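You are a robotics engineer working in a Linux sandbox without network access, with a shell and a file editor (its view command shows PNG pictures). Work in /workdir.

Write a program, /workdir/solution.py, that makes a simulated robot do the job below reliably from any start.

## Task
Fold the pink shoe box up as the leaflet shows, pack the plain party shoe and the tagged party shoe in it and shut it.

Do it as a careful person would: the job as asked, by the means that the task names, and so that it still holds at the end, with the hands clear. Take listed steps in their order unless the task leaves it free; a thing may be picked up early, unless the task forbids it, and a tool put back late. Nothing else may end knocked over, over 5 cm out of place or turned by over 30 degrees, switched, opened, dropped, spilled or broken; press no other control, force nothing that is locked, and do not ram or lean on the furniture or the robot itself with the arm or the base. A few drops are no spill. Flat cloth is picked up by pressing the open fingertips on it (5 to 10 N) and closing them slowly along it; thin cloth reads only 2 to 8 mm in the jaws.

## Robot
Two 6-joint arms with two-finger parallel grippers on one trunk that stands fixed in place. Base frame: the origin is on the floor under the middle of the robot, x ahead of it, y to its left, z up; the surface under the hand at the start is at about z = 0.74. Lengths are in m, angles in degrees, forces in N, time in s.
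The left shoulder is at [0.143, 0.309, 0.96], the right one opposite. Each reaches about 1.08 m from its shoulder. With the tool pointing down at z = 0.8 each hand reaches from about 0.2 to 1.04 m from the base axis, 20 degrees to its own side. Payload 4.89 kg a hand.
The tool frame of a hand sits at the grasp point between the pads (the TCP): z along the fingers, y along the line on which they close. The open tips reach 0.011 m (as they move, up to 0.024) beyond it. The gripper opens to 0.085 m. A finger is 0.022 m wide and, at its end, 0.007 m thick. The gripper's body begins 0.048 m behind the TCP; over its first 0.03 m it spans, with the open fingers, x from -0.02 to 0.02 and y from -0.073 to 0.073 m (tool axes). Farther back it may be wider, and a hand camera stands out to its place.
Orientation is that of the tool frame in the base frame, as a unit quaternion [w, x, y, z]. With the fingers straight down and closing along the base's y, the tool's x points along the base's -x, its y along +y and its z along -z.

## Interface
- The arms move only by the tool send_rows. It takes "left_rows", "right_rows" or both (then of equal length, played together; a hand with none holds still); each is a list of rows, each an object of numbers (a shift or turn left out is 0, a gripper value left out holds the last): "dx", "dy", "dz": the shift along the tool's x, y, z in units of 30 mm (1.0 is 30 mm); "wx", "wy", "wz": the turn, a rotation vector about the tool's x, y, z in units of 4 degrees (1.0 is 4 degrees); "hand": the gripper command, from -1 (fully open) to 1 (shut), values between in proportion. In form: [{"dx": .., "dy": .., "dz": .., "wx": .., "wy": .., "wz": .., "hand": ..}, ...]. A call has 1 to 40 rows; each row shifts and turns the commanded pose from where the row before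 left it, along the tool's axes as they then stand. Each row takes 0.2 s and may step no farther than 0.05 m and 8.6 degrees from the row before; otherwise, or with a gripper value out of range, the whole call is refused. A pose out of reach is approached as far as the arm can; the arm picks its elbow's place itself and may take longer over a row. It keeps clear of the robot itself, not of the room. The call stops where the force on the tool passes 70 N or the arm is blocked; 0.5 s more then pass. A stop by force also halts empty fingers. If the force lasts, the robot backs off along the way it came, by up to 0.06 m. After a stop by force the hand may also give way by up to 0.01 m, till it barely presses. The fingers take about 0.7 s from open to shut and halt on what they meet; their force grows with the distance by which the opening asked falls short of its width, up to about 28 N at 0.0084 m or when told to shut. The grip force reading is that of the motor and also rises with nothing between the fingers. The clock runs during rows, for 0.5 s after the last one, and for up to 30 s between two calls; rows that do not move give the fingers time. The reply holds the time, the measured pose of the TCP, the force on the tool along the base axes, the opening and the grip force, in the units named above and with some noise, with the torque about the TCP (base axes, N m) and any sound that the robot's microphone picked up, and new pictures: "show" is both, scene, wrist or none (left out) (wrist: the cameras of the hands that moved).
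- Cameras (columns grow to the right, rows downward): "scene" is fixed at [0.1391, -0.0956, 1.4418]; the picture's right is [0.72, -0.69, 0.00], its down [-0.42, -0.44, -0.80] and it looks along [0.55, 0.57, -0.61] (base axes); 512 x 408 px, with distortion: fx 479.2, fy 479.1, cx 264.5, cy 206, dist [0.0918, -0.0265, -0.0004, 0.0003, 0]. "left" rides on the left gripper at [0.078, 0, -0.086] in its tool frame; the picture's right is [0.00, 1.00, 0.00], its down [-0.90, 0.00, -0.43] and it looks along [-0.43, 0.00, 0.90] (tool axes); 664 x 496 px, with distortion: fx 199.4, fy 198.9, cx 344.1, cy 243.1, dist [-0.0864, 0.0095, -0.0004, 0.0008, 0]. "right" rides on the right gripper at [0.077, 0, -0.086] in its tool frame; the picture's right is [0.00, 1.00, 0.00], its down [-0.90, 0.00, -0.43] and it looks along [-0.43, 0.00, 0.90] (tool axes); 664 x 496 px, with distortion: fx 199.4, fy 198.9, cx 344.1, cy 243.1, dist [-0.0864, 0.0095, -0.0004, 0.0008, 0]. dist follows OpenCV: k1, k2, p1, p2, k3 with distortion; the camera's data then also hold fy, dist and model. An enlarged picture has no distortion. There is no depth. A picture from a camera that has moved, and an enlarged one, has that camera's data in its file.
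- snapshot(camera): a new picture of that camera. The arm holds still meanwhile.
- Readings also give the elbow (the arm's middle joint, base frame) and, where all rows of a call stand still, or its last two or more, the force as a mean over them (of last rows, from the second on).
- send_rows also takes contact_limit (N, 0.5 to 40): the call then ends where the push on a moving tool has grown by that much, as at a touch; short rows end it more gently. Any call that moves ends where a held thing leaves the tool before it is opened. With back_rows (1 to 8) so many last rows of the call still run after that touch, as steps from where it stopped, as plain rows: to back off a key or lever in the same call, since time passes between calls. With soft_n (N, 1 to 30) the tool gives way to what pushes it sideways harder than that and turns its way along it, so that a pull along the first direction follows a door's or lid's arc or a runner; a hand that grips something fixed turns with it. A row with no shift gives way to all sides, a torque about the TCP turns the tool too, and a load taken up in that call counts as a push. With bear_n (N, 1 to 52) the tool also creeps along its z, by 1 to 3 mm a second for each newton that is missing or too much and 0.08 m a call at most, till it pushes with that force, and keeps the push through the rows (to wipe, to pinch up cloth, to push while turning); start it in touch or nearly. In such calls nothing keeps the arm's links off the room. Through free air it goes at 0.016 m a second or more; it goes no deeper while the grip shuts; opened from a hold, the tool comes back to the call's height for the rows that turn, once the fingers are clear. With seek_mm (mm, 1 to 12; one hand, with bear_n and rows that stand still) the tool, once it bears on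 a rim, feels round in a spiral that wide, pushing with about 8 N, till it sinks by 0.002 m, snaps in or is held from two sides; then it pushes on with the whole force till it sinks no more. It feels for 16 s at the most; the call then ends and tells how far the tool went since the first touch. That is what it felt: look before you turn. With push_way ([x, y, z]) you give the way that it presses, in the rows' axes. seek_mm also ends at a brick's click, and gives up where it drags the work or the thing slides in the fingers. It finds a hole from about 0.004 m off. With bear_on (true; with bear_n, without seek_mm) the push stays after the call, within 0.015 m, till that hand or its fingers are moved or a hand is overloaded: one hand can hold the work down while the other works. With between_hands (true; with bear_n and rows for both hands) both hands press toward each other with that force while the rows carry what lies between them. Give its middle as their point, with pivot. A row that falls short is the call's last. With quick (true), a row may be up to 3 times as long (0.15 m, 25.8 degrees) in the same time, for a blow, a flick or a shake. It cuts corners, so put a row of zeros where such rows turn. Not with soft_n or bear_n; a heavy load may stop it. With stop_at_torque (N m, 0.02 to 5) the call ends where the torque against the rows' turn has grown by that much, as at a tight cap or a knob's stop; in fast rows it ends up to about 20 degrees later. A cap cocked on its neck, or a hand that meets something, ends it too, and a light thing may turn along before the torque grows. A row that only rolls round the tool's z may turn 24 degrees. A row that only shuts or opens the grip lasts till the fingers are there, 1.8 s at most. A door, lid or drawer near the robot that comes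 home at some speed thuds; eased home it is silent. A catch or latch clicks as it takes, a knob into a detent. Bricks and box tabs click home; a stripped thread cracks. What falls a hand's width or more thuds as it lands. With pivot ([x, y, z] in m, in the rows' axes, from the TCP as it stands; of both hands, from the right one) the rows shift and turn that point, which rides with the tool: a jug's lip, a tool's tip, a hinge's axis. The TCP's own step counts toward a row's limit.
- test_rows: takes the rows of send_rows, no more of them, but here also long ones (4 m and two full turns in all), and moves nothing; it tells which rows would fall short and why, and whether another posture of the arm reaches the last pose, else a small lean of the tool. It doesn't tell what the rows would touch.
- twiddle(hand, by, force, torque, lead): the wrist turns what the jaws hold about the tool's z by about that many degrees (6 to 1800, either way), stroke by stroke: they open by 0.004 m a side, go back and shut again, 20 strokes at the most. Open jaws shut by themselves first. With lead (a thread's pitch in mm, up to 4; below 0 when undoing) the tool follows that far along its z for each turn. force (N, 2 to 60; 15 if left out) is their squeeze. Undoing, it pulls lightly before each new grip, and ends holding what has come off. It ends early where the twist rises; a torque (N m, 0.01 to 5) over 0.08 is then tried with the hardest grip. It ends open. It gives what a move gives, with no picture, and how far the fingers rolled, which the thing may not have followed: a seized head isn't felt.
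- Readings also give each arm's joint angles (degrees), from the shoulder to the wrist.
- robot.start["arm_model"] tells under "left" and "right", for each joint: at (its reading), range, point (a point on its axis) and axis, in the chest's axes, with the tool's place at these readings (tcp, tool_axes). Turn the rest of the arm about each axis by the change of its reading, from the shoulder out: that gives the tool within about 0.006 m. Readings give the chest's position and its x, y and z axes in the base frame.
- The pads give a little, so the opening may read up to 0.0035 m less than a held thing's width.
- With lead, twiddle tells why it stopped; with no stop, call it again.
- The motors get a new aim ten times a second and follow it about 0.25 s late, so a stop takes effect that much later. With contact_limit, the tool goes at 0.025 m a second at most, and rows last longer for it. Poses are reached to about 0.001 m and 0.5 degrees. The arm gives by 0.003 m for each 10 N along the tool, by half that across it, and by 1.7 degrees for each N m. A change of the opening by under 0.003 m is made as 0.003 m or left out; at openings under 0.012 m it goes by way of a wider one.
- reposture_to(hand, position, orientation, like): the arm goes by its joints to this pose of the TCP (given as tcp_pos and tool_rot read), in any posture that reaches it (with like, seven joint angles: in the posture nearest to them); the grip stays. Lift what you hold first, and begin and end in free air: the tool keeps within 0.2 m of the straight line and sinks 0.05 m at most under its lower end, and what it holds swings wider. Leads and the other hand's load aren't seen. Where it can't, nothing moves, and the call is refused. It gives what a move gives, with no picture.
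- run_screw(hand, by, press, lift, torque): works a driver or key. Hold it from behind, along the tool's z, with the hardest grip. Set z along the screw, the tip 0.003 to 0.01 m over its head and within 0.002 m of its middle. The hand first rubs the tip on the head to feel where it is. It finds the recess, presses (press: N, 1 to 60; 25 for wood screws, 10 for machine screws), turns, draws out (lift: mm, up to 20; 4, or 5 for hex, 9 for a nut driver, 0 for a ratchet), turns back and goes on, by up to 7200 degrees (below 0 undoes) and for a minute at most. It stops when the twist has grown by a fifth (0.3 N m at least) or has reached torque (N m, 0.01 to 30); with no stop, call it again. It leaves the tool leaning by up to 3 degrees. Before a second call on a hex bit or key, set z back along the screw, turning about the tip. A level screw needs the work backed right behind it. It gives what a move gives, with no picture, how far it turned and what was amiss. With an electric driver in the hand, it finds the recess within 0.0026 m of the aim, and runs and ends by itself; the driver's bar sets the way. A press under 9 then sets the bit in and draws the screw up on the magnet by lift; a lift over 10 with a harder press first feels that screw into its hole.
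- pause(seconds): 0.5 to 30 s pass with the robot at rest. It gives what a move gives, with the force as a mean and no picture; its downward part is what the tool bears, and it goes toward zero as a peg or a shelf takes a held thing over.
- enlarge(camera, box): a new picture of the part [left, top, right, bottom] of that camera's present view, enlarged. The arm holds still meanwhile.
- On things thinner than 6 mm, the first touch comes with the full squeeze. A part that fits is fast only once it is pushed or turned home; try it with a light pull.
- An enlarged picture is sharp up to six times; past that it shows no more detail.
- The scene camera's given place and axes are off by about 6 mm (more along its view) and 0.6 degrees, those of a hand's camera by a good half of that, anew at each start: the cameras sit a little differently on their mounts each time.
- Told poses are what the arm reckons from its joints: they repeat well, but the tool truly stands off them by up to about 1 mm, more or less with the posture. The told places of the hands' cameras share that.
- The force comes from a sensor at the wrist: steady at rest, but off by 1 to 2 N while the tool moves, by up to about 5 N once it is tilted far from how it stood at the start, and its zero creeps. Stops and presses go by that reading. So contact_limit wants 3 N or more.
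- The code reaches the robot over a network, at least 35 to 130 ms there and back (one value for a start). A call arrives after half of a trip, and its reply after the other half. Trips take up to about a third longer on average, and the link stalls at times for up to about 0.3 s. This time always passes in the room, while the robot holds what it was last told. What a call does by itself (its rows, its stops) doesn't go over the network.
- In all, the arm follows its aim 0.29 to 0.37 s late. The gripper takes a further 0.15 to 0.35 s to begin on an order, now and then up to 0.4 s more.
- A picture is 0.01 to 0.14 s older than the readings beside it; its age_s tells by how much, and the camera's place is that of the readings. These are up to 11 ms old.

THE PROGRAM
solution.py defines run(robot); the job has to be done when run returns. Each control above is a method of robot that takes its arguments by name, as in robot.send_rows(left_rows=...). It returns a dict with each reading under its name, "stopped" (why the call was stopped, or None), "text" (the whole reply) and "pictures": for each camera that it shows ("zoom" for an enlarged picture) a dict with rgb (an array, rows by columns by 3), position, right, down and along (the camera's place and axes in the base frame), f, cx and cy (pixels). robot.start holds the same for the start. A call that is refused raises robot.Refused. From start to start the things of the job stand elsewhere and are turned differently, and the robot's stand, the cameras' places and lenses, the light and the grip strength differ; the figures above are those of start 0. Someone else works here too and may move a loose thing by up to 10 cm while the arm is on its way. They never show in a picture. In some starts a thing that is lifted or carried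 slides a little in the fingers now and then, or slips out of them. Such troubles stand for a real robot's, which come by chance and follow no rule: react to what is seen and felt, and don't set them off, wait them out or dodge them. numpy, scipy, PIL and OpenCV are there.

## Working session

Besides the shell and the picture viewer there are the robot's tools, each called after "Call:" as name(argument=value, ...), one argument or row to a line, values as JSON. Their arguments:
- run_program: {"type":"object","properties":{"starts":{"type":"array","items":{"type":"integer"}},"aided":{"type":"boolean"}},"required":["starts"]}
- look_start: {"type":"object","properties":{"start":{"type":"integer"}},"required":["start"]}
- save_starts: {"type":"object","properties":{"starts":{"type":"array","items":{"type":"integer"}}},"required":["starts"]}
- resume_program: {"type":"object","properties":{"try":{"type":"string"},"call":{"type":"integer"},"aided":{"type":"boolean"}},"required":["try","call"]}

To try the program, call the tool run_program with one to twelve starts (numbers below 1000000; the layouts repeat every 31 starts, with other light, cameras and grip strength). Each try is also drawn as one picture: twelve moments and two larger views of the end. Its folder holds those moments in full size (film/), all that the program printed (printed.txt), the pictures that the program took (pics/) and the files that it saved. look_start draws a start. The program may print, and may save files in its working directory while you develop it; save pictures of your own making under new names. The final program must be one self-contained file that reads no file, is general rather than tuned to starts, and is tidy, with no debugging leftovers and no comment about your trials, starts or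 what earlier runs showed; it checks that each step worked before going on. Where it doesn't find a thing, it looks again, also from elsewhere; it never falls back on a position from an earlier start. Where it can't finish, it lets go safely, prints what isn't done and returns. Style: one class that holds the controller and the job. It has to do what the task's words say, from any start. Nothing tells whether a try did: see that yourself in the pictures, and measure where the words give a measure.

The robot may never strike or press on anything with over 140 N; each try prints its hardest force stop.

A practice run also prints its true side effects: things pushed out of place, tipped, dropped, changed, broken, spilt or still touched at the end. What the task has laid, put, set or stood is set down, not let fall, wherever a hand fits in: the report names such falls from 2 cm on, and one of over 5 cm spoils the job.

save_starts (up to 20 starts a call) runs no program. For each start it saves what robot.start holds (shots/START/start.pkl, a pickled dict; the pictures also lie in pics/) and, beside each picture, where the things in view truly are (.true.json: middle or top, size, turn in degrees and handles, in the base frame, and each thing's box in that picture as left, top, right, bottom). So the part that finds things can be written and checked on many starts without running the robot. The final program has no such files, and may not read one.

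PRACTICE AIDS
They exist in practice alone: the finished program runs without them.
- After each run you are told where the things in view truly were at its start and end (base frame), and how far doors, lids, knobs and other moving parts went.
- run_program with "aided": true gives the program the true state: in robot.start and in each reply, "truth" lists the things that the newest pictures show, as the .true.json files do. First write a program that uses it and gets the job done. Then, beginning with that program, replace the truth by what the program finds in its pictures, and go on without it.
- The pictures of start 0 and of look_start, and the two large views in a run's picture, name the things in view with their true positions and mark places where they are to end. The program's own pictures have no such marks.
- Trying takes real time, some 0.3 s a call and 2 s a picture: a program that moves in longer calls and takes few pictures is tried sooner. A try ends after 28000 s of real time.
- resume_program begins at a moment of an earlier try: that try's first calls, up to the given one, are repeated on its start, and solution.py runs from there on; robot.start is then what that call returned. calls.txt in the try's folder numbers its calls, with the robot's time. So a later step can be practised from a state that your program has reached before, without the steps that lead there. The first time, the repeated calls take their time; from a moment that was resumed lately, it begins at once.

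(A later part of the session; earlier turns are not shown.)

View /workdir/pics/w.png

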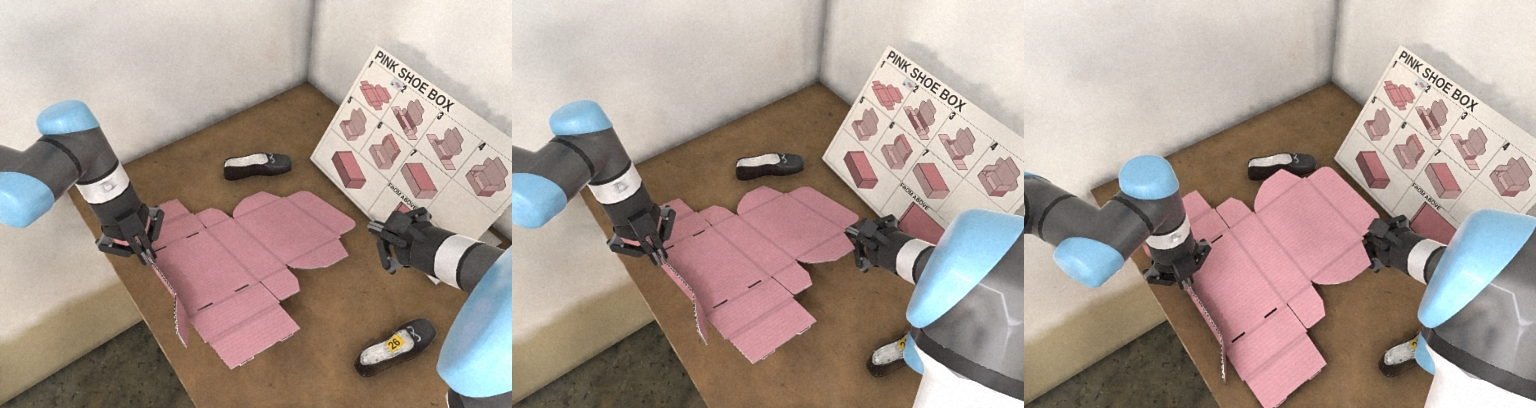

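```bash
cd /workdir; ls; wc -l dev/*.py; cat dev/mk.py
```

```text
dev
old
pics
runs
shots
solution.py
start0
    25 dev/chk.py
   214 dev/core.py
    31 dev/data.py
    84 dev/dbg.py
    27 dev/e10.py
    11 dev/e11.py
    11 dev/ev.py
    22 dev/geo.py
    14 dev/layouts.py
    16 dev/mk.py
    72 dev/mock.py
   115 dev/model.py
   324 dev/old_steps.py
    19 dev/rect.py
    13 dev/sheet.py
     9 dev/show.py
     4 dev/st.py
   517 dev/steps.py
   324 dev/steps_v6.py
    22 dev/t1.py
     8 dev/t10.py
    12 dev/t2.py
    17 dev/t3.py
    17 dev/t4.py
     9 dev/t5.py
    22 dev/t6.py
    24 dev/t7.py
    27 dev/t8.py
    18 dev/t9.py
    18 dev/tops.py
    21 dev/tops2.py
    23 dev/v1.py
    17 dev/v2.py
    21 dev/v3.py
   319 dev/vision.py
  2447 total
"""mk.py [RUN MARK] <<body : builds a dev solution.py"""
import sys,pickle,re
def parts():
    top=cls=''
    for f in ('core','vision','steps'):
        a,b=open(f'/workdir/dev/{f}.py').read().split('#CLASS\n'); top+=a.replace('#TOP\n',''); cls+=b+'\n\n'
    return top,cls
def source(): return ''.join(parts())
if __name__=='__main__':
    import numpy as np
    s=source()+open('/workdir/dev/dbg.py').read()+'class J(Debug, Steps): pass\ndef run(robot):\n    d = J(Spy(robot))\n'
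    if len(sys.argv)>2:
        s+=f"    d.__dict__.update(pickle.loads({open(f'/workdir/runs/{sys.argv[1]}/m_{sys.argv[2]}.pkl','rb').read()!r}))\n"
    body=sys.stdin.read() or "for step in 'calibrate walls right_side left_side shoes_in shut'.split():\n    getattr(d, step)(); d.mark(step)\nprint('DONE')\n"
    s+='    try:\n'+''.join('        '+l+'\n' for l in body.splitlines())+'    except RuntimeError as e:\n        print("FAILED", e); d.mark("failed")\n'
    open('/workdir/solution.py','w').write(s); compile(s,'s','exec')
```

```bash
cd /workdir; cat dev/core.py; cat dev/steps.py
```

```text
"""Folds the shoe box from its flat blank, packs both shoes and shuts it.

Lengths are in mm, angles in degrees. The box frame has u from the front wall toward the lid, v to the left and z up
from the table; a side is 1 for left and -1 for right.
"""
import re

import cv2
import numpy as np
from scipy.spatial.transform import Rotation

HAND = {1: 'left', -1: 'right'}
HANDS = tuple(HAND.values())
U, V, Z = np.eye(3)
TABLE = 740.0
PLACE = ('x', 'y', 'angle')
LID_HINGE = np.array([70.5, 0, 64.3])


def vec(*x):
    return np.array(x, float)


def unit(v):
    return np.asarray(v, float) / np.linalg.norm(v)


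def sin(a):
    return np.sin(np.radians(a))


def cos(a):
    return np.cos(np.radians(a))


def wrap(a):
    return (a + 180) % 360 - 180


def turn(axis, degrees):
    return cv2.Rodrigues(unit(axis) * np.radians(degrees))[0]


def tool(lean_u=0.0, lean_v=0.0, camera=180.0):
    """Axes of a tool that points down, its back end leaning toward +u and +v, its camera toward an azimuth."""
    axes = turn(Z, camera) @ np.diag([1, -1, -1])
    lean = np.hypot(lean_u, lean_v)
    return turn(vec(-lean_v, lean_u, 0), lean) @ axes if lean else axes


def swing(first, last, count):
    """Orientations from one to another on which the camera never faces ahead, where the wrist has its stop."""
    ends = []
    for axes in (first, last):
        across = np.cross(-Z, axes[:, 2])
        lean = across * np.arctan2(np.linalg.norm(across), -axes[2, 2]) / max(np.linalg.norm(across), 1e-9)
        x = Rotation.from_rotvec(-lean).apply(axes[:, 0])
        ends.append([*lean, np.arctan2(x[1], x[0]) % (2 * np.pi)])
    way = np.linspace(*ends, count + 1)
    return Rotation.from_rotvec(way[:, :3]) * Rotation.from_rotvec(way[:, 3:] * Z) * Rotation.from_rotvec(np.pi * U)


def finger_reach(gap):
    """How far the fingertips reach beyond the TCP at an opening."""
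    return np.sqrt(57.5 ** 2 - (gap / 2 - 5.7) ** 2) - 33.3


class Halted(RuntimeError):
    """A move ended before its goal."""


#CLASS
class Core:
    def __init__(self, robot):
        self.robot = robot
        self.now = robot.start
        self.aim, self.clicks = {}, 0
        self.gap = {h: min(85.0, self.width(h)) for h in HANDS}
        for h in HANDS:
            self.resync(h)
        self.state = dict.fromkeys(PLACE + tuple(PANELS), 0.0)
        self.loose, self.busy = set(), set()
        self.table, self.shoes = {}, {}

    # Moving the hands

    @property
    def origin(self):
        return vec(self.state['x'], self.state['y'], TABLE)

    @property
    def axes(self):
        return turn(Z, self.state['angle'])

    def measured(self, h):
        w, x, y, z = self.now[h + '_tool_rot']
        return 1000 * np.array(self.now[h + '_tcp_pos']), Rotation.from_quat([x, y, z, w]).as_matrix()

    def resync(self, h):
        self.aim[h] = self.measured(h)

    def width(self, h):
        return 1000 * self.now[h + '_gripper_width']

    def tip(self, h):
        p, axes = self.measured(h)
        return self.axes.T @ (p + axes[:, 2] * finger_reach(self.width(h)) - self.origin)

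    def force(self, h):
        return self.axes.T @ np.array(self.now[h + '_force'])

    def pose(self, tip, axes, gap=0.0):
        """The TCP pose that puts the point between the fingertips at a place in the box frame."""
        axes = self.axes @ axes
        return self.origin + self.axes @ np.asarray(tip, float) - axes[:, 2] * finger_reach(gap), axes, gap

    def rows(self, paths, step, spin):
        """The rows for each hand, and for each row the number of the pose that it heads for."""
        at = {h: self.aim[h] + (self.gap[h],) for h in paths}
        rows, heads = {h: [] for h in paths}, []
        for i, goal in enumerate(dict(zip(paths, poses)) for poses in zip(*paths.values())):
            count = max(1, *(int(np.ceil(np.linalg.norm(goal[h][0] - at[h][0]) / step - 1e-6)) for h in paths))
            while True:
                turns = {h: swing(at[h][1], goal[h][1], count) for h in paths}
                largest = max(np.degrees((r[:-1].inv() * r[1:]).magnitude().max()) for r in turns.values())
                if largest <= spin:
                    break
                count = int(np.ceil(count * largest / spin))
            for h, r in turns.items():
                shifts = r[:-1].inv().apply((goal[h][0] - at[h][0]) / count / 30)
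                twists = (r[:-1].inv() * r[1:]).as_rotvec(degrees=True) / 4
                hands = np.clip(1 - 2 * np.linspace(at[h][2], goal[h][2], count + 1)[1:] / 85, -1, 1)
                rows[h] += [dict(zip(('dx', 'dy', 'dz', 'wx', 'wy', 'wz', 'hand'), values))
                            for values in np.column_stack([shifts, twists, hands]).tolist()]
            at = goal
            heads += [i] * count
        return rows, heads

    def move(self, paths, step=30.0, spin=8.0, wait=0, retries=4, strict=True, **options):
        """Play a pose or a list of poses for each hand; a strict move that ends early raises Halted.

        Card that slides between the fingers makes the robot stop as if a load had slipped out, and the move goes on.
        """
        paths = {h: p if isinstance(p, list) else [p] for h, p in paths.items()}
        count = max(map(len, paths.values()))
        paths = {h: p + p[-1:] * (count - len(p)) for h, p in paths.items()}
        rows, heads = self.rows(paths, step, spin)
        for h, p in paths.items():
            rows[h] += [{}] * wait
            self.aim[h], self.gap[h] = p[-1][:2], p[-1][2]
        for i in range(0, len(heads) + wait, 40):
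            self.now = self.robot.send_rows(**{h + '_rows': r[i:i + 40] for h, r in rows.items()}, **options)
            self.clicks += self.now['text'].count('click')
            stop = self.now['stopped'] or ''
            if stop or any(float(short) > 0.003 for short in re.findall(r'short by ([\d.]+) m', self.now['text'])):
                row = re.search(r'row (\d+)', stop)
                head = heads[min(i + int(row.group(1)) - 1, len(heads) - 1)] if row else 0
                for h, p in paths.items():
                    self.resync(h)
                    self.gap[h] = p[head][2]
                if retries and 'left the tool' in stop:
                    return self.move({h: p[head:] for h, p in paths.items()}, step, spin, wait, retries - 1, strict, **options)
                if strict:
                    raise Halted(stop or 'a pose is out of reach')
                return

    def grip(self, h, gap, wait=2):
        self.move({h: self.aim[h] + (gap,)}, wait=wait)

    def shift(self, h, by, **options):
        """Shift a hand that may be pressing on something, and take its aim anew in free air."""
        self.move({h: (self.aim[h][0] + self.axes @ by, self.aim[h][1], self.gap[h])}, strict=False, **options)
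        self.resync(h)
        self.busy.discard(h)

    def dwell(self, seconds):
        self.now = self.robot.pause(seconds=seconds)

    def bear(self, h, newtons, seconds, stay=False):
        """Push straight down with a force."""
        for _ in range(4):
            self.now = self.robot.send_rows(**{h + '_rows': [{}] * round(5 * seconds)}, bear_n=newtons, bear_on=stay,
                                            push_way=(self.aim[h][1].T @ -Z).tolist())
            self.clicks += self.now['text'].count('click')
            self.resync(h)
            if 'left the tool' not in (self.now['stopped'] or ''):
                break

    def press(self, h, tip, axes, newtons):
        """Set the fingertips on a flat part of the card and leave them pressing there."""
        self.move({h: self.pose(tip + 30 * Z, axes)}, step=25, wait=1)
        self.resync(h)
        self.move({h: self.pose(tip + 8 * Z, axes)}, step=25)
        self.bear(h, newtons, 1.6, stay=True)
        self.busy.add(h)

    def park(self, *sides):
        """Take hands up to where their cameras overlook the box."""
        self.move({HAND[s]: self.pose((-10 - 25 * s, 170 * s, 275), tool(-18 - 4 * s)) for s in sides}, wait=2, strict=False)
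        for s in sides:
            self.resync(HAND[s])
            self.busy.discard(HAND[s])

    def retreat(self):
        """Let go of the card and draw both hands back along their fingers."""
        for side, h in HAND.items():
            self.resync(h)
            if self.tip(h)[2] < 240:
                p, axes = self.aim[h]
                gap = self.width(h) + 14 * (self.width(h) > 1)
                self.move({h: (p - 3 * axes[:, 2], axes, min(gap, 85))}, wait=3, strict=False)
                self.shift(h, -110 * axes[:, 2] @ self.axes)
                self.shift(h, max(0, 275 - self.tip(h)[2]) * Z)
        self.park(1, -1)
#CLASS
class Steps(Vision):
    # Handling the card

    def approach(self, hover):
        """Take hands to their hover poses; begin anew where the box has been moved meanwhile."""
        for _ in range(3):
            paths = hover()
            self.move(paths, wait=2)
            state = self.locate([self.snap(h) for h in HANDS if h not in self.busy])
            if state and max(abs(state[key] - self.state[key]) for key in PLACE) < 4:
                return
            self.park(*(side for side, h in HAND.items() if h in paths))
            self.look()
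        self.move(hover())

    def achieve(self, step, done, failure):
        """Do a step, and again while its check fails."""
        for _ in range(3):
            try:
                step()
            except Halted:
                self.retreat()
            if done():
                return
        raise RuntimeError(failure)

    def expect(self, angles):
        self.state.update(angles)
        self.loose.update(angles)

    def stands(self, name, least):
        self.look(name)
        return self.state[name] >= least

    def against(self, point, normal, axes):
        """The pose in which the shut fingertips touch the card at a point of its middle plane, from the normal's side."""
        stand = 1.3 + 11 * abs(normal @ axes[:, 0]) + 5.5 * abs(normal @ axes[:, 1])
        return self.pose(point + stand * normal, axes)

    def push_arc(self, hinge, out, up, radius, angles, axes):
        """Poses that push a flap, which lies along out and folds toward up, through the angles."""
        return [self.against(hinge + radius * (cos(a) * out + sin(a) * up), sin(a) * out - cos(a) * up, axes)
                for a in angles]

    def hook_arc(self, hinge, out, length, depth, angles, axes):
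        """Poses that fold a flap up with a finger that leans outward and reaches so far under its free edge."""
        slope = np.degrees(np.arctan2(-axes[2, 2], -axes[:, 2] @ out)) + 7
        poses = []
        for a in angles:
            b = max(a, slope)
            edge = hinge + length * (cos(a) * out + sin(a) * Z)
            under = min(depth, (edge[2] - 8) / sin(b))
            poses.append(self.against(edge - under * (cos(b) * out + sin(b) * Z), sin(b) * out - cos(b) * Z, axes))
        return poses

    def lift_edge(self, h, hinge, out, length, axes, newtons, angle):
        """Lift the free edge of a flat flap by the friction of an upright finger that is pushed against it."""
        def at(r, z):
            return self.pose(hinge + (r + 11) * out + z * Z, axes)
        for newtons in (newtons, newtons + 3, newtons + 5):
            self.move({h: [at(length + 9, 40), at(length + 9, 7)]}, step=25, wait=2)
            rest = self.force(h)
            self.move({h: at(length + 9, -4)}, step=2, strict=False, contact_limit=3)
            low, reach = self.tip(h)[2] - 0.5, length - newtons / 5
            for _ in range(4):
                self.move({h: at(reach, low)}, step=2, wait=2)
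                push = (self.force(h) - rest) @ out
                if push > newtons - 1.5:
                    break
                reach -= min(4, (newtons - push) / 3)
            centre = (self.tip(h) - hinge) @ out - 11 - length
            rise = np.r_[1:4, 4:10:1.5, 10:angle + 1:2.5]
            self.move({h: [at(centre + (reach - centre) * cos(a), low + (reach - centre) * sin(a)) for a in rise]})
            self.dwell(3)
            load = self.force(h); self.ang('lifted')
            self.move({h: at(length + 14, 0.9 * length * sin(angle))}, step=10, wait=5)
            self.resync(h)
            print(f'lifted {push:.1f} {load - self.force(h)} centre {centre:.1f} low {low:.1f}')
            if np.linalg.norm(load - self.force(h)) > 0.8:
                return

    def pinch_front(self, depth=31):
        """Pinch the front wall with the left hand; returns the tip's place and the tool's axes."""
        tilt = turn(V, np.clip(self.state['front'], 75, 90) - 90)
        tip, axes = vec(-69, 35, 1.3) + (63 - depth) * tilt @ Z, tilt @ tool(0, 0, 90)
        for _ in range(3):
            self.approach(lambda: {'left': self.pose(tip - 90 * axes[:, 2], axes, 35)})
            self.move({'left': self.pose(tip, axes, 35)}, step=20)
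            self.move({'left': self.pose(tip, axes)}, wait=3)
            if 1 < self.width('left') < 6:
                return tip, axes
            self.let_go(tip, axes)
            self.park(1)
            self.look()
        raise RuntimeError('the front wall cannot be gripped')

    def let_go(self, tip, axes):
        self.move({'left': self.pose(tip, axes, 26)}, wait=3)
        self.move({'left': self.pose(tip - 70 * axes[:, 2], axes, 26)})

    def arrange(self, goal, zones, wall=400, back=60, depth=31):
        """Slide the box toward a place that suits the arms, with the zones (u, u, v, v) free of shoes."""
        table, zones = self.table, np.reshape(zones, (-1, 2, 2))
        shoes = np.reshape([place[:3] + k * turn(Z, place[3]) @ U for place in self.shoes.values() if place is not None
                            for k in (-62, -20, 20, 58)], (-1, 3))

        def score(state):
            origin = vec(state['x'], state['y'], TABLE)
            local = ((shoes - origin) @ turn(Z, state['angle']))[:, None, :2]
            beyond = np.maximum(zones[..., 0] - local, local - zones[..., 1])
            room = np.linalg.norm(np.maximum(beyond, 0), axis=-1) + np.minimum(beyond.max(-1), 0)
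            u, v, _ = (origin - table['origin']) @ table['axes']
            limits = vec(table['front'] + 120 - u, u - back, v + wall - table['left'], table['right'] + 220 - v)
            away = (vec(*(state[key] for key in PLACE)) - goal) / (35, 35, 6)
            return -(away @ away + (np.maximum(38 - room, 0).max(0, initial=0) ** 2).sum() / 50 + (np.maximum(limits, 0) ** 2).sum() / 10)
        for _ in range(2):
            best = climb(score, self.state, dict(x=24, y=24, angle=6), 4)
            print('arrange', goal, vec(*(self.state[k] for k in PLACE)), round(score(self.state), 1), '->', vec(*(best[k] for k in PLACE)), round(score(best), 1))
            if score(best) - score(self.state) < 1.5:
                return
            tip, axes = self.pinch_front(depth)
            path = []
            for place in np.linspace([self.state[key] for key in PLACE], [best[key] for key in PLACE], 9):
< truncated lines 339-463 >
... * out + 1.3 * Z + 63.2 * way(outer) + 6.7 * way(outer + top) + radius * way(facing), facing, *hand)
        return poses

    def fold_side(self, side):
        """Stand a side wall up, roll it over the ears and press it down until its tabs click."""
        h, lifter, astride = HAND[side], tool(camera=270), tool(-37)
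        self.hold_base(-side)
        self.move({h: self.pose((-4, side * 250, 110), lifter)})
        self.lift_edge(h, vec(-4, side * 177, 0), side * V, 61.2, lifter, 15, 68); self.ang('rest')
        path = self.roll_path(side)
        axes = self.axes.T @ path[0][1]
        self.move({h: [self.pose((15, side * 265, 50), axes), self.pose((15, side * 245, 14), axes), path[0]]}, step=15)
        self.move({h: path[1:8]}, step=10)
        self.move({h: path[8:]}, step=5); self.ang('rolled')
        self.move({h: self.pose((37, side * 105, 26), astride, 14)}, wait=2)
        self.leave_base(-side)
        self.busy.add(h)
        self.clicks = 0
        self.expect({f'{h} {part}': 90 for part in ('outer', 'top', 'inner')})
        for gap, newtons in ((7.5, 40), (4.5, 50), (7.5, 52), (1, 52)):
            self.grip(h, gap)
            self.bear(h, newtons, 4); self.say(f'pressed {self.clicks}', [h]); self.ang()
            if self.clicks:
                break
        else:
            self.hold_base(-side)
        self.move({h: self.pose(self.tip(h) + 3 * Z, astride, 26)}, wait=3)
        self.move({h: self.pose((-20, side * 105, 110), astride, 26)})
        self.park(side)

    def locked(self, h):
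        """Whether a side wall stands rolled over; from then on it holds the ears and the other walls square."""
        parts = [f'{h} {part}' for part in ('outer', 'top', 'inner')]
        self.state.update(dict.fromkeys(parts, 90))
        if self.stands(parts[0], 80):
            fixed = ['front', 'back', f'{h} front ear', f'{h} back ear', *parts]
            self.state.update(dict.fromkeys(fixed, 90))
            self.loose -= set(fixed)
            return True
        self.expect(dict.fromkeys(parts, self.state[parts[0]]))
        self.look(*parts)
        return False

    def build_side(self, side):
        h = HAND[side]
        for end, name in ((1, h + ' back ear'), (-1, h + ' front ear')):
            self.achieve(lambda: self.fold_ear(side, end, name), lambda: self.stands(name, 50), f'the {name} does not stay in')
        self.achieve(lambda: self.fold_side(side), lambda: self.locked(h), f'the {h} wall is not locked')

    # Packing the shoes

    def local(self, place):
        """A shoe's spot and heading in the box frame."""
        return (place[:3] - self.origin) @ self.axes, wrap(place[3] - self.state['angle'])

    def holding(self, spot, heading, lean=0.0, gap=0.0, back=0.0):
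        """The pose of a hand that holds by its waist a shoe with the middle of its sole at a spot."""
        axes = turn(Z, heading) @ tool(-lean)
        tip = np.asarray(spot, float) + turn(Z, heading) @ vec(-8, 0, 18) - back * axes[:, 2]
        return self.pose(tip, axes, 46)[:2] + (gap,)

    def lean_for(self, h, spot, heading):
        """The least lean toward the heel with which an arm reaches a shoe."""
        shoulder = 1000 * (np.array(self.robot.start['arm_model'][h]['point'][0]) + self.robot.start['chest position'])
        for lean in range(0, 50, 5):
            p, axes, _ = self.holding(spot, heading, lean)
            if np.linalg.norm((p - 257 * axes[:, 2] - shoulder)[:2]) < 870:
                break
        return lean

    def seek_shoe(self, side):
        """Look over a side of the table for its shoe, from several places if need be."""
        h, views = HAND[side], []
        for u, v, lean in ((130, 270, 25), (-20, 260, 10), (200, 230, 10)):
            self.move({h: self.pose((u, side * v, 275), tool(-lean))}, wait=2)
            views.append(self.snap(h))
            place = self.find_shoe(views, self.table_spots(side), 1.2)
            if place is not None:
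                return place
        raise RuntimeError('a shoe cannot be found')

    def grasp_shoe(self, side):
        """Grip the shoe of a side where it is seen from just above; returns the hand's lean, or None."""
        h, place = HAND[side], self.seek_shoe(side)
        for _ in range(3):
            spot, heading = self.local(place)
            lean = self.lean_for(h, spot, heading)
            self.move({h: self.holding(spot + 50 * Z, heading, lean, 80, 60)}, wait=2)
            near = [place[:3] + vec(x, y, 0) for x in range(-120, 121, 15) for y in range(-120, 121, 15)]
            before, place = place, self.find_shoe([self.snap(h)], near, 1.3)
            if place is None:
                place = self.seek_shoe(side)
            elif np.abs(wrap(place - before)).max() < 15:
                break
        spot, heading = self.local(place)
        self.move({h: [self.holding(spot, heading, lean, 80, back) for back in (45, 0)]}, step=20)
        self.move({h: self.holding(spot, heading, lean)}, wait=4)
        self.shoe_axes = turn(Z, heading); self.say('fetched', [h])
        if 36 < self.width(h) < 54:
            self.move({h: self.holding(spot + 12 * Z, heading, lean)}, retries=0)
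            return lean

    def stow(self, side, lean, u, height):
        """Carry the shoe round the lid's wing, across the side wall and down into the box."""
        h, heading = HAND[side], -90 * side
        path = [((40, side * 255, 12), 0), ((-25, side * 235, 40), 0), ((-35, side * 200, 84), heading / 2),
                ((-30, side * 110, 84), heading), ((min(u, -12), 0, 84), heading)]
        self.move({h: [self.holding(*step, lean) for step in path]}, step=20, wait=2, retries=0)
        self.move({h: self.holding((u, 0, 60), heading, lean)}, retries=0)
        self.move({h: self.holding((u, 0, 2.6 + height), heading, lean)}, step=8, wait=2, retries=0); self.say('down', [h])
        self.grip(h, 54, 3)
        self.move({h: [self.holding((u, 0, 45), heading, lean, 54), self.holding((min(u, -15), 0, 90), heading, lean, 54)]}, step=15)
        return True

    def packed_shoe(self, first, last):
        """The spot and heading of the shoe that stands in the box between two distances from its middle, or None."""
        spots = [self.origin + self.axes @ vec(u, v, 2.6) for u in range(first, last + 1, 8) for v in (-16, 0, 16)]
        place = self.find_shoe(self.look(), spots, 0.6, [self.state['angle'] + a for a in (-105, -90, -75, 75, 90, 105)])
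        return None if place is None else self.local(place)

    def pack(self, side, u, height):
        for _ in range(4):
            try:
                lean = self.grasp_shoe(side)
                stowed = lean is not None and self.stow(side, lean, u, height)
            except Halted:
                stowed = False
            if not stowed:
                self.grip(HAND[side], 70)
                self.shift(HAND[side], 100 * Z)
            self.park(side)
            if self.packed_shoe(u - 12, u + 12):
                del self.shoes[side]
                return
        raise RuntimeError('a shoe is not in the box')

    def push_back(self):
        """Open the fingers between the front wall and the first shoe, which so slides to the back wall."""
        axes = tool(7, 0, 90)
        self.approach(lambda: {'left': self.pose((-44, 0, 125), tool(0, 0, 90))})
        self.move({'left': [self.pose((-44, 0, 60), axes), self.pose((-48, 0, 21), axes)]}, step=15, contact_limit=10)
        self.move({'left': [self.pose((gap / 2 - 48, 0, 21 - gap / 15), axes, gap) for gap in range(6, 64, 7)]}, wait=3); self.say('spread')
        self.move({'left': self.pose((-20, 0, 19), axes, 40)}, wait=2)
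        self.move({'left': self.pose((-30, 0, 125), tool(0, 0, 90), 40)})
        self.park(1)

    # Shutting the lid

    def fold_tuck(self):
        """Pinch the tuck flap and twist it toward the box."""
        def at(angle, gap=0.0, reach=27, down=0.0, aside=0.0):
            tilt = turn(V, -angle)
            return self.pose(vec(72, aside, 198.8 - down) + reach * tilt @ Z, tilt @ tool(0, 0, 90), gap)
        self.approach(lambda: {'left': self.pose((-10, 170, 250), tool(-10, 5, 120), 60)})
        self.move({'left': [at(8, 60, aside=135), at(8, 60)]})
        self.move({'left': at(8)}, wait=3)
        self.move({'left': [at(a, down=1.5) for a in range(10, 101, 10)]}, spin=5)
        self.dwell(4); self.say('tuck')
        self.move({'left': [at(a, down=0.5) for a in range(100, 54, -9)]}, spin=5)
        self.move({'left': at(55, 40)}, wait=3)
        self.move({'left': at(55, 40, 85)})
        self.park(1)
        self.expect({'tuck': 47})

    def wing_grip(self, side, wing, lid=0.0, gap=0.0, back=0.0):
        """The pose of a hand that pinches a wing of the lid."""
        twist, shut = turn(Z, side * wing), turn(V, -lid)
        axes = twist @ tool(0, side * 25, 180 - 90 * side)
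        tip = vec(0, side * 97, 72) + twist @ (side * 38 * V) - back * axes[:, 2]
        return self.pose(LID_HINGE + shut @ tip - np.interp(lid, (0, 15), (0.5, 2)) * Z, shut @ axes, gap)

    def enter_wings(self):
        """Pinch both wings, twist them in and lower the lid by them until they are between the side walls."""
        def both(*poses):
            return {h: [self.wing_grip(side, *pose) for pose in poses] for side, h in HAND.items()}
        self.approach(lambda: {h: self.pose((0, side * 190, 220), tool(0, side * 15, 180 - 60 * side), 50)
                               for side, h in HAND.items()})
        wing, lid = np.mean([self.state[h + ' wing'] for h in HANDS]), self.state['lid']
        self.move(both((wing, lid, 50, 70), (wing, lid, 50)), step=18)
        self.move(both((wing, lid)), wait=3)
        self.expect({'left wing': 50, 'right wing': 50})
        if not all(1 < self.width(h) < 6 for h in HANDS):
            raise Halted('a wing is not gripped')
        self.move(both(*((wing, a) for a in np.linspace(lid, 0, 6)), *((a,) for a in np.linspace(wing, 95, 6))), spin=5); self.say('wings'); self.ang()
        self.move(both(*((np.interp(a, (30, 45), (95, 90)), a) for a in range(0, 46, 5))), spin=3); self.say('lid'); self.ang()

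    def leave_wing(self, side):
        self.move({HAND[side]: self.wing_grip(side, 90, 45, 18)}, wait=3)
        self.move({HAND[side]: self.wing_grip(side, 90, 45, 18, 75)}, step=15)

    def claw(self, lid, tuck, gap, lift=0.0):
        """The pose of the left hand with one fingertip on the tuck flap and the other over the lid."""
        along = turn(V, -lid - tuck) @ Z
        finger = LID_HINGE + turn(V, -lid) @ vec(0, 20, 134.5) + 27 * along + 3.3 * np.cross(V, along) + lift * Z
        return self.pose(finger + (gap / 2 + 2) * turn(V, -31) @ U, tool(-31, 0, 90), gap)

    def lid_push(self, lid, gap, lift=0.0):
        """The pose of the left hand with its far fingertip on the lid."""
        finger = LID_HINGE + turn(V, -lid) @ vec(1.3, 20, 108) + lift * Z
        return self.pose(finger - gap / 2 * turn(V, -31) @ U, tool(-31, 0, 90), gap)

    def enter_tuck(self):
        """Take the lid over from the wings, back the box with the right hand and steer the flap behind the front wall."""
        stop = tool(8, -10, 330)
        self.leave_wing(1)
        self.move({'left': self.pose((-150, 120, 190), tool(-50, 8, 150))}, wait=2)
        self.state.update({'lid': 45, 'left wing': 88, 'right wing': 88})
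        self.loose, self.busy = set(), {'right'}
        self.look()
        self.move({'left': [self.pose((-100, 50, 210), tool(-31, 0, 90), 50), self.claw(45, 47, 50, 20)]})
        self.move({'left': self.claw(45, 47, 50)}, step=8, wait=1); self.say('touch')
        self.leave_wing(-1); self.ang('right free')
        self.move({'right': [self.pose((-110, -200, 140), tool(-45, -10, 200)), self.pose((20, -200, 150), tool(0, -8, 270)),
                             self.pose((115, -170, 110), stop), self.pose((105, -10, 60), stop), self.pose((97, -10, 38), stop)]})
        self.move({'right': self.pose((80, -10, 38), stop)}, step=5); self.say('stop'); self.ang()
        for part in (((48, 58, 50), (52, 70, 50), (55, 82, 50)), ((57, 95, 46), (58, 108, 38), (60, 121, 30)), ((65, 120, 31), (70, 116, 34))):
            self.move({'left': [self.claw(*x) for x in part]}, step=5, wait=1); self.say('tuck'); self.ang()
        self.move({'left': [self.lid_push(70 + k / 2, 34 + 4 * k) for k in range(1, 6)]}, wait=2); self.say('open'); self.ang()
        self.move({'right': [self.pose((105, -10, 50), stop), self.pose((105, -60, 190), tool(0, -10, 300))]})
        self.park(-1)

    def close_lid(self):
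        if self.state['lid'] < 45:
            self.enter_wings()
            self.enter_tuck()
        elif self.state['tuck'] > 75:
            self.approach(lambda: {'left': self.lid_push(60, 54, 30)})
        else:
            raise RuntimeError('the tuck flap is outside the box')
        self.expect({'lid': 90, 'tuck': 90, 'left wing': 88, 'right wing': 88})
        self.move({'left': [self.lid_push(lid, 54) for lid in (74, 78, 82, 86, 89, 92)]}, step=5); self.say('shut'); self.ang()
        self.dwell(10)
        self.move({'left': self.lid_push(92, 54, 80)}, step=8)

    def is_shut(self):
        """Look across the lid from both sides: it has to lie flat, its flap inside."""
        self.move({h: self.pose((-50, side * 160, 165), tool(-43, side * 20, 180 - 25 * side)) for side, h in HAND.items()},
                  wait=2, strict=False)
        self.look('lid', 'tuck', 'left wing', 'right wing')
        self.park(1, -1)
        return self.state['lid'] > 86 and min(self.state[name] for name in ('tuck', 'left wing', 'right wing')) > 75

    # The job

    def walls(self):
        flaps, ears = (-70, 70, -241, 241), (-132, 135, -185, 185)
        self.achieve(self.raise_front, lambda: self.stands('front', 65), 'the front wall does not stand')
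        self.arrange((630, 10, -45), [flaps, ears, (132, 323, -150, 150)], back=-12)
        self.achieve(self.raise_back, lambda: self.stands('back', 80), 'the back wall does not stand')

    def right_side(self):
        flaps, ears = (-70, 70, -241, 241), (-132, 135, -185, 185)
        self.arrange((640, 0, -46), [flaps, ears, (-45, 40, -330, -230)])
        self.build_side(-1)

    def left_side(self):
        self.arrange((590, -20, -22), [(-70, 70, -112, 241), (-132, 135, 0, 185), (-45, 40, 230, 330)], wall=455)
        self.build_side(1)

    def shoes_in(self):
        self.arrange((620, 0, -42), [(-80, 230, -170, 170)])
        self.pack(1, -5, 0)
        self.achieve(self.push_back, lambda: (self.packed_shoe(0, 40) or [[0]])[0][0] > 24, 'the first shoe is not at the back')
        self.pack(-1, -29, 8)

    def shut(self):
        self.arrange((575, -10, -22), [], wall=430, depth=15)
        self.achieve(self.fold_tuck, lambda: self.stands('tuck', 30), 'the tuck flap is not folded')
        self.achieve(self.close_lid, self.is_shut, 'the lid is not shut')
```

```bash
cd /workdir; sed -n 118,255p dev/steps.py
```

```text
            best = climb(score, self.state, dict(x=24, y=24, angle=6), 4)
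            print('arrange', goal, vec(*(self.state[k] for k in PLACE)), round(score(self.state), 1), '->', vec(*(best[k] for k in PLACE)), round(score(best), 1))
            if score(best) - score(self.state) < 1.5:
                return
            tip, axes = self.pinch_front(depth)
            path = []
            for place in np.linspace([self.state[key] for key in PLACE], [best[key] for key in PLACE], 9):
                self.state.update(zip(PLACE, place))
                path.append(self.pose(tip + Z, axes))
            self.move({'left': path}, step=12, wait=2)
            self.let_go(tip, axes)
            self.park(1, -1)
            self.look()

    # Folding the tray

    def raise_front(self):
        holder, lifter, hook, hinge = tool(0, -30), tool(0.5), tool(-35, 0, 270), vec(-69, 30, 1.3)
        self.approach(lambda: {'left': self.pose((-152, 0, 90), lifter), 'right': self.pose((50, -60, 90), holder)})
        self.press('right', vec(50, -40, 2.6), holder, 40)
        if self.state['front'] < 15:
            self.lift_edge('left', vec(-69, -25, 0), -U, 63, lifter, 18, 50)
        self.move({'left': [self.pose((-155, 30, 30), hook), self.pose((-145, 30, 8), hook)]})
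        self.move({'left': self.hook_arc(hinge, -U, 63, 15, range(10, 131, 10), hook)}, step=7)
        self.move({'left': self.push_arc(hinge, -U, Z, 50, (140, 150, 160), hook)}, step=5)
        self.dwell(12); self.say('front bent')
        self.move({'left': self.push_arc(hinge, -U, Z, 50, (140, 120, 100, 80, 70), hook) + [self.pose((-105, 30, 100), hook)]}, step=12)
        self.shift('right', vec(0, -40, 100))
        self.park(1, -1)
        self.expect({'front': 88, 'left front ear': -27, 'right front ear': -27})

    def raise_back(self):
        """Bring the right hand under the lid, and with it bend the back wall over until it stands by itself."""
        under, hinge = tool(0, -60, 120), vec(69, -64, 1.3)
        if self.state['back'] < 35:
            tip, axes = self.pinch_front()
            self.move({'right': [self.pose((120, -130, 190), tool(0, -35, 150)), self.pose((285, -140, 150), under)]})
            pivot, tilts = vec(-67, 238, 0), [turn(U, -18 * k) @ turn(V, -5 * k) for k in np.linspace(0, 1, 5)]
            roll = [self.pose(pivot + tilt @ (tip - pivot), tilt @ axes) for tilt in tilts]
            self.move({'left': roll}, step=8, wait=1); self.heights()
            self.move({'right': [self.pose((285, -135, 85), under), self.pose((285, -64, 48), under)]}, step=20); self.heights()
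            self.move({'left': roll[::-1]}, step=8); self.heights()
            self.let_go(tip, axes)
            self.move({'left': self.pose((-15, -20, 100), tool(-20))})
            self.press('left', vec(-15, -20, 2.6), tool(-20), 35)
            self.move({'right': self.push_arc(hinge, U, Z, 218, range(20, 106, 5), under)}, step=20)
            self.dwell(4)
            self.move({'right': self.push_arc(hinge, U, Z, 218, range(100, 39, -10), under)}, step=25)
            self.shift('left', 110 * Z)
        else:
            self.move({'right': [self.pose((130, -260, 230), tool(0, -35, 150)), self.pose((250, -200, 170), under),
                                 *self.push_arc(hinge, U, Z, 218, [40], under)]})
        self.move({'left': self.pose((-10, 205, 100), tool(-25, 10, 135))})
        self.press('left', vec(-10, 205, 2.6), tool(-25, 10, 135), 35)
        sweep = []
        for a in range(50, 141, 10):
            k = np.interp(a, (90, 140), (0, 1))
            axes = tool(15 * k, 40 * k - 60, 120)
            sweep += self.push_arc(hinge + 34 * k * V, U, Z, 218, [a], axes)
        self.move({'right': sweep}, step=20)
        hinge = hinge + 34 * V
        self.move({'right': self.push_arc(hinge, U, Z, 52, [138], axes)}, step=8)
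        self.move({'right': self.push_arc(hinge, U, Z, 52, (145, 152, 160, 168), axes)}, step=4)
        self.dwell(12); self.say('back bent'); self.ang('back bent')
        back = [self.push_arc(hinge, U, Z, 52, [a], tool(np.interp(a, (85, 140), (45, 15)), -30, 120))[0] for a in range(150, 79, -10)]
        self.move({'right': back + [self.pose((130, -190, 70), tool(30, -30, 120)), self.pose((90, -250, 190), tool(0, -30, 150))]}, step=20)
        self.shift('left', 110 * Z)
        self.park(1, -1)
        self.expect({'back': 92, 'lid': 0, 'left back ear': -35, 'right back ear': -35})

    def hold_base(self, side):
        axes = tool(0, side * 15, 180 - 90 * side)
        if HAND[side] not in self.busy:
            self.approach(lambda: {HAND[side]: self.pose((-40, side * 90, 120), axes)})
            self.press(HAND[side], vec(-4, side * 40, 2.6), axes, 40)
            self.look()

    def leave_base(self, side):
        self.shift(HAND[side], 25 * Z)
        self.shift(HAND[side], vec(-35, side * 40, 95))
        self.park(side)

    def ear_path(self, side, end, angles):
        hinge, poses = vec(end * 69, side * 105, 24), []
        for a in angles:
            if end > 0:
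                axes = tool(np.interp(a, (-30, 60), (4, -23)), side * np.interp(a, (40, 110), (27, 15)),
                            180 - side * np.interp(a, (40, 100), (90, 0)))
                radius = np.interp(a, (40, 90), (60, 46))
            else:
                axes = tool(np.interp(a, (70, 130), (-12, 5)), side * 15)
                radius = np.interp(a, (0, 70), (54, 46))
            poses += self.push_arc(hinge, side * V, -end * U, radius, [a], axes)
        return poses

    def fold_ear(self, side, end, name):
        """Bend an ear so far in that it springs back to the line of the side wall."""
        self.hold_base(-side)
        h, out, up, ahead = HAND[side], side * self.axes @ V, 75 * Z, self.axes @ U
        path = self.ear_path(side, end, range(-50 - 10 * (end > 0), 161, 10))
        p, axes, _ = path[0]
        self.move({h: [(p + 1.6 * up + 65 * out - 50 * (end + 1) * ahead, axes, 0), (p + 0.7 * up + 55 * out, axes, 0),
                       (p + 25 * out, axes, 0), path[0]]})
        self.move({h: path}, step=12)
        self.dwell(10); self.say('ear')
        back = self.ear_path(side, end, range(150, 89, -10))
        p, axes, _ = back[-1]
        self.move({h: back + [(p + 28 * out, axes, 0), (p + 45 * out + up - 20 * ahead, axes, 0)]}, step=15)
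        self.park(side)
        self.expect({name: 88})

    def roll_path(self, side):
        """Poses in which one finger stands a side wall up and rolls it over while the other comes to lie behind it."""
        out, poses = side * V, []

        def way(angle):
            return cos(angle) * out + sin(angle) * Z

        def add(point, facing, lean, slant, gap=0, behind=None):
            axes, across, normal = turn(U, -side * lean) @ tool(-slant), way(-lean), way(facing - 90)
            finger = point + slant * U + normal * (1.3 + 11 * abs(normal @ axes[:, 0]) + 2.5 * abs(normal @ across))
            if behind:
                gap = (109.6 + behind - finger @ out) / cos(lean) - 3.5
            poses.append(self.pose(finger + (3.5 + gap / 2) * across, axes, gap))
        for outer, top, inner, radius, *hand in (
                (0, 0, 40, 27, 35, 15), (6, 5, 48, 26, 35, 15), (18, 8, 52, 26, 35, 15), (32, 8, 54, 26, 33, 20),
                (46, 8, 54, 27, 30, 26, 10), (60, 8, 54, 28, 27, 32, 25), (75, 8, 54, 29, 24, 37, 40),
                (90, 10, 55, 31, 20, 37, 55), (90, 30, 55, 33, 20, 37, 50), (90, 48, 56, 35, 18, 37, 0, 12),
                (90, 65, 57, 37, 13, 37, 0, 9), (90, 78, 60, 39, 7, 37, 0, 6), (90, 86, 68, 40, 2, 37, 0, 4),
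                (90, 88, 79, 40, 0, 37, 0, 2)):
            facing = outer + top + inner
            add(108.3 * out + 1.3 * Z + 63.2 * way(outer) + 6.7 * way(outer + top) + radius * way(facing), facing, *hand)
        return poses

    def fold_side(self, side):
        """Stand a side wall up, roll it over the ears and press it down until its tabs click."""
        h, lifter, astride = HAND[side], tool(camera=270), tool(-37)
        self.hold_base(-side)
```

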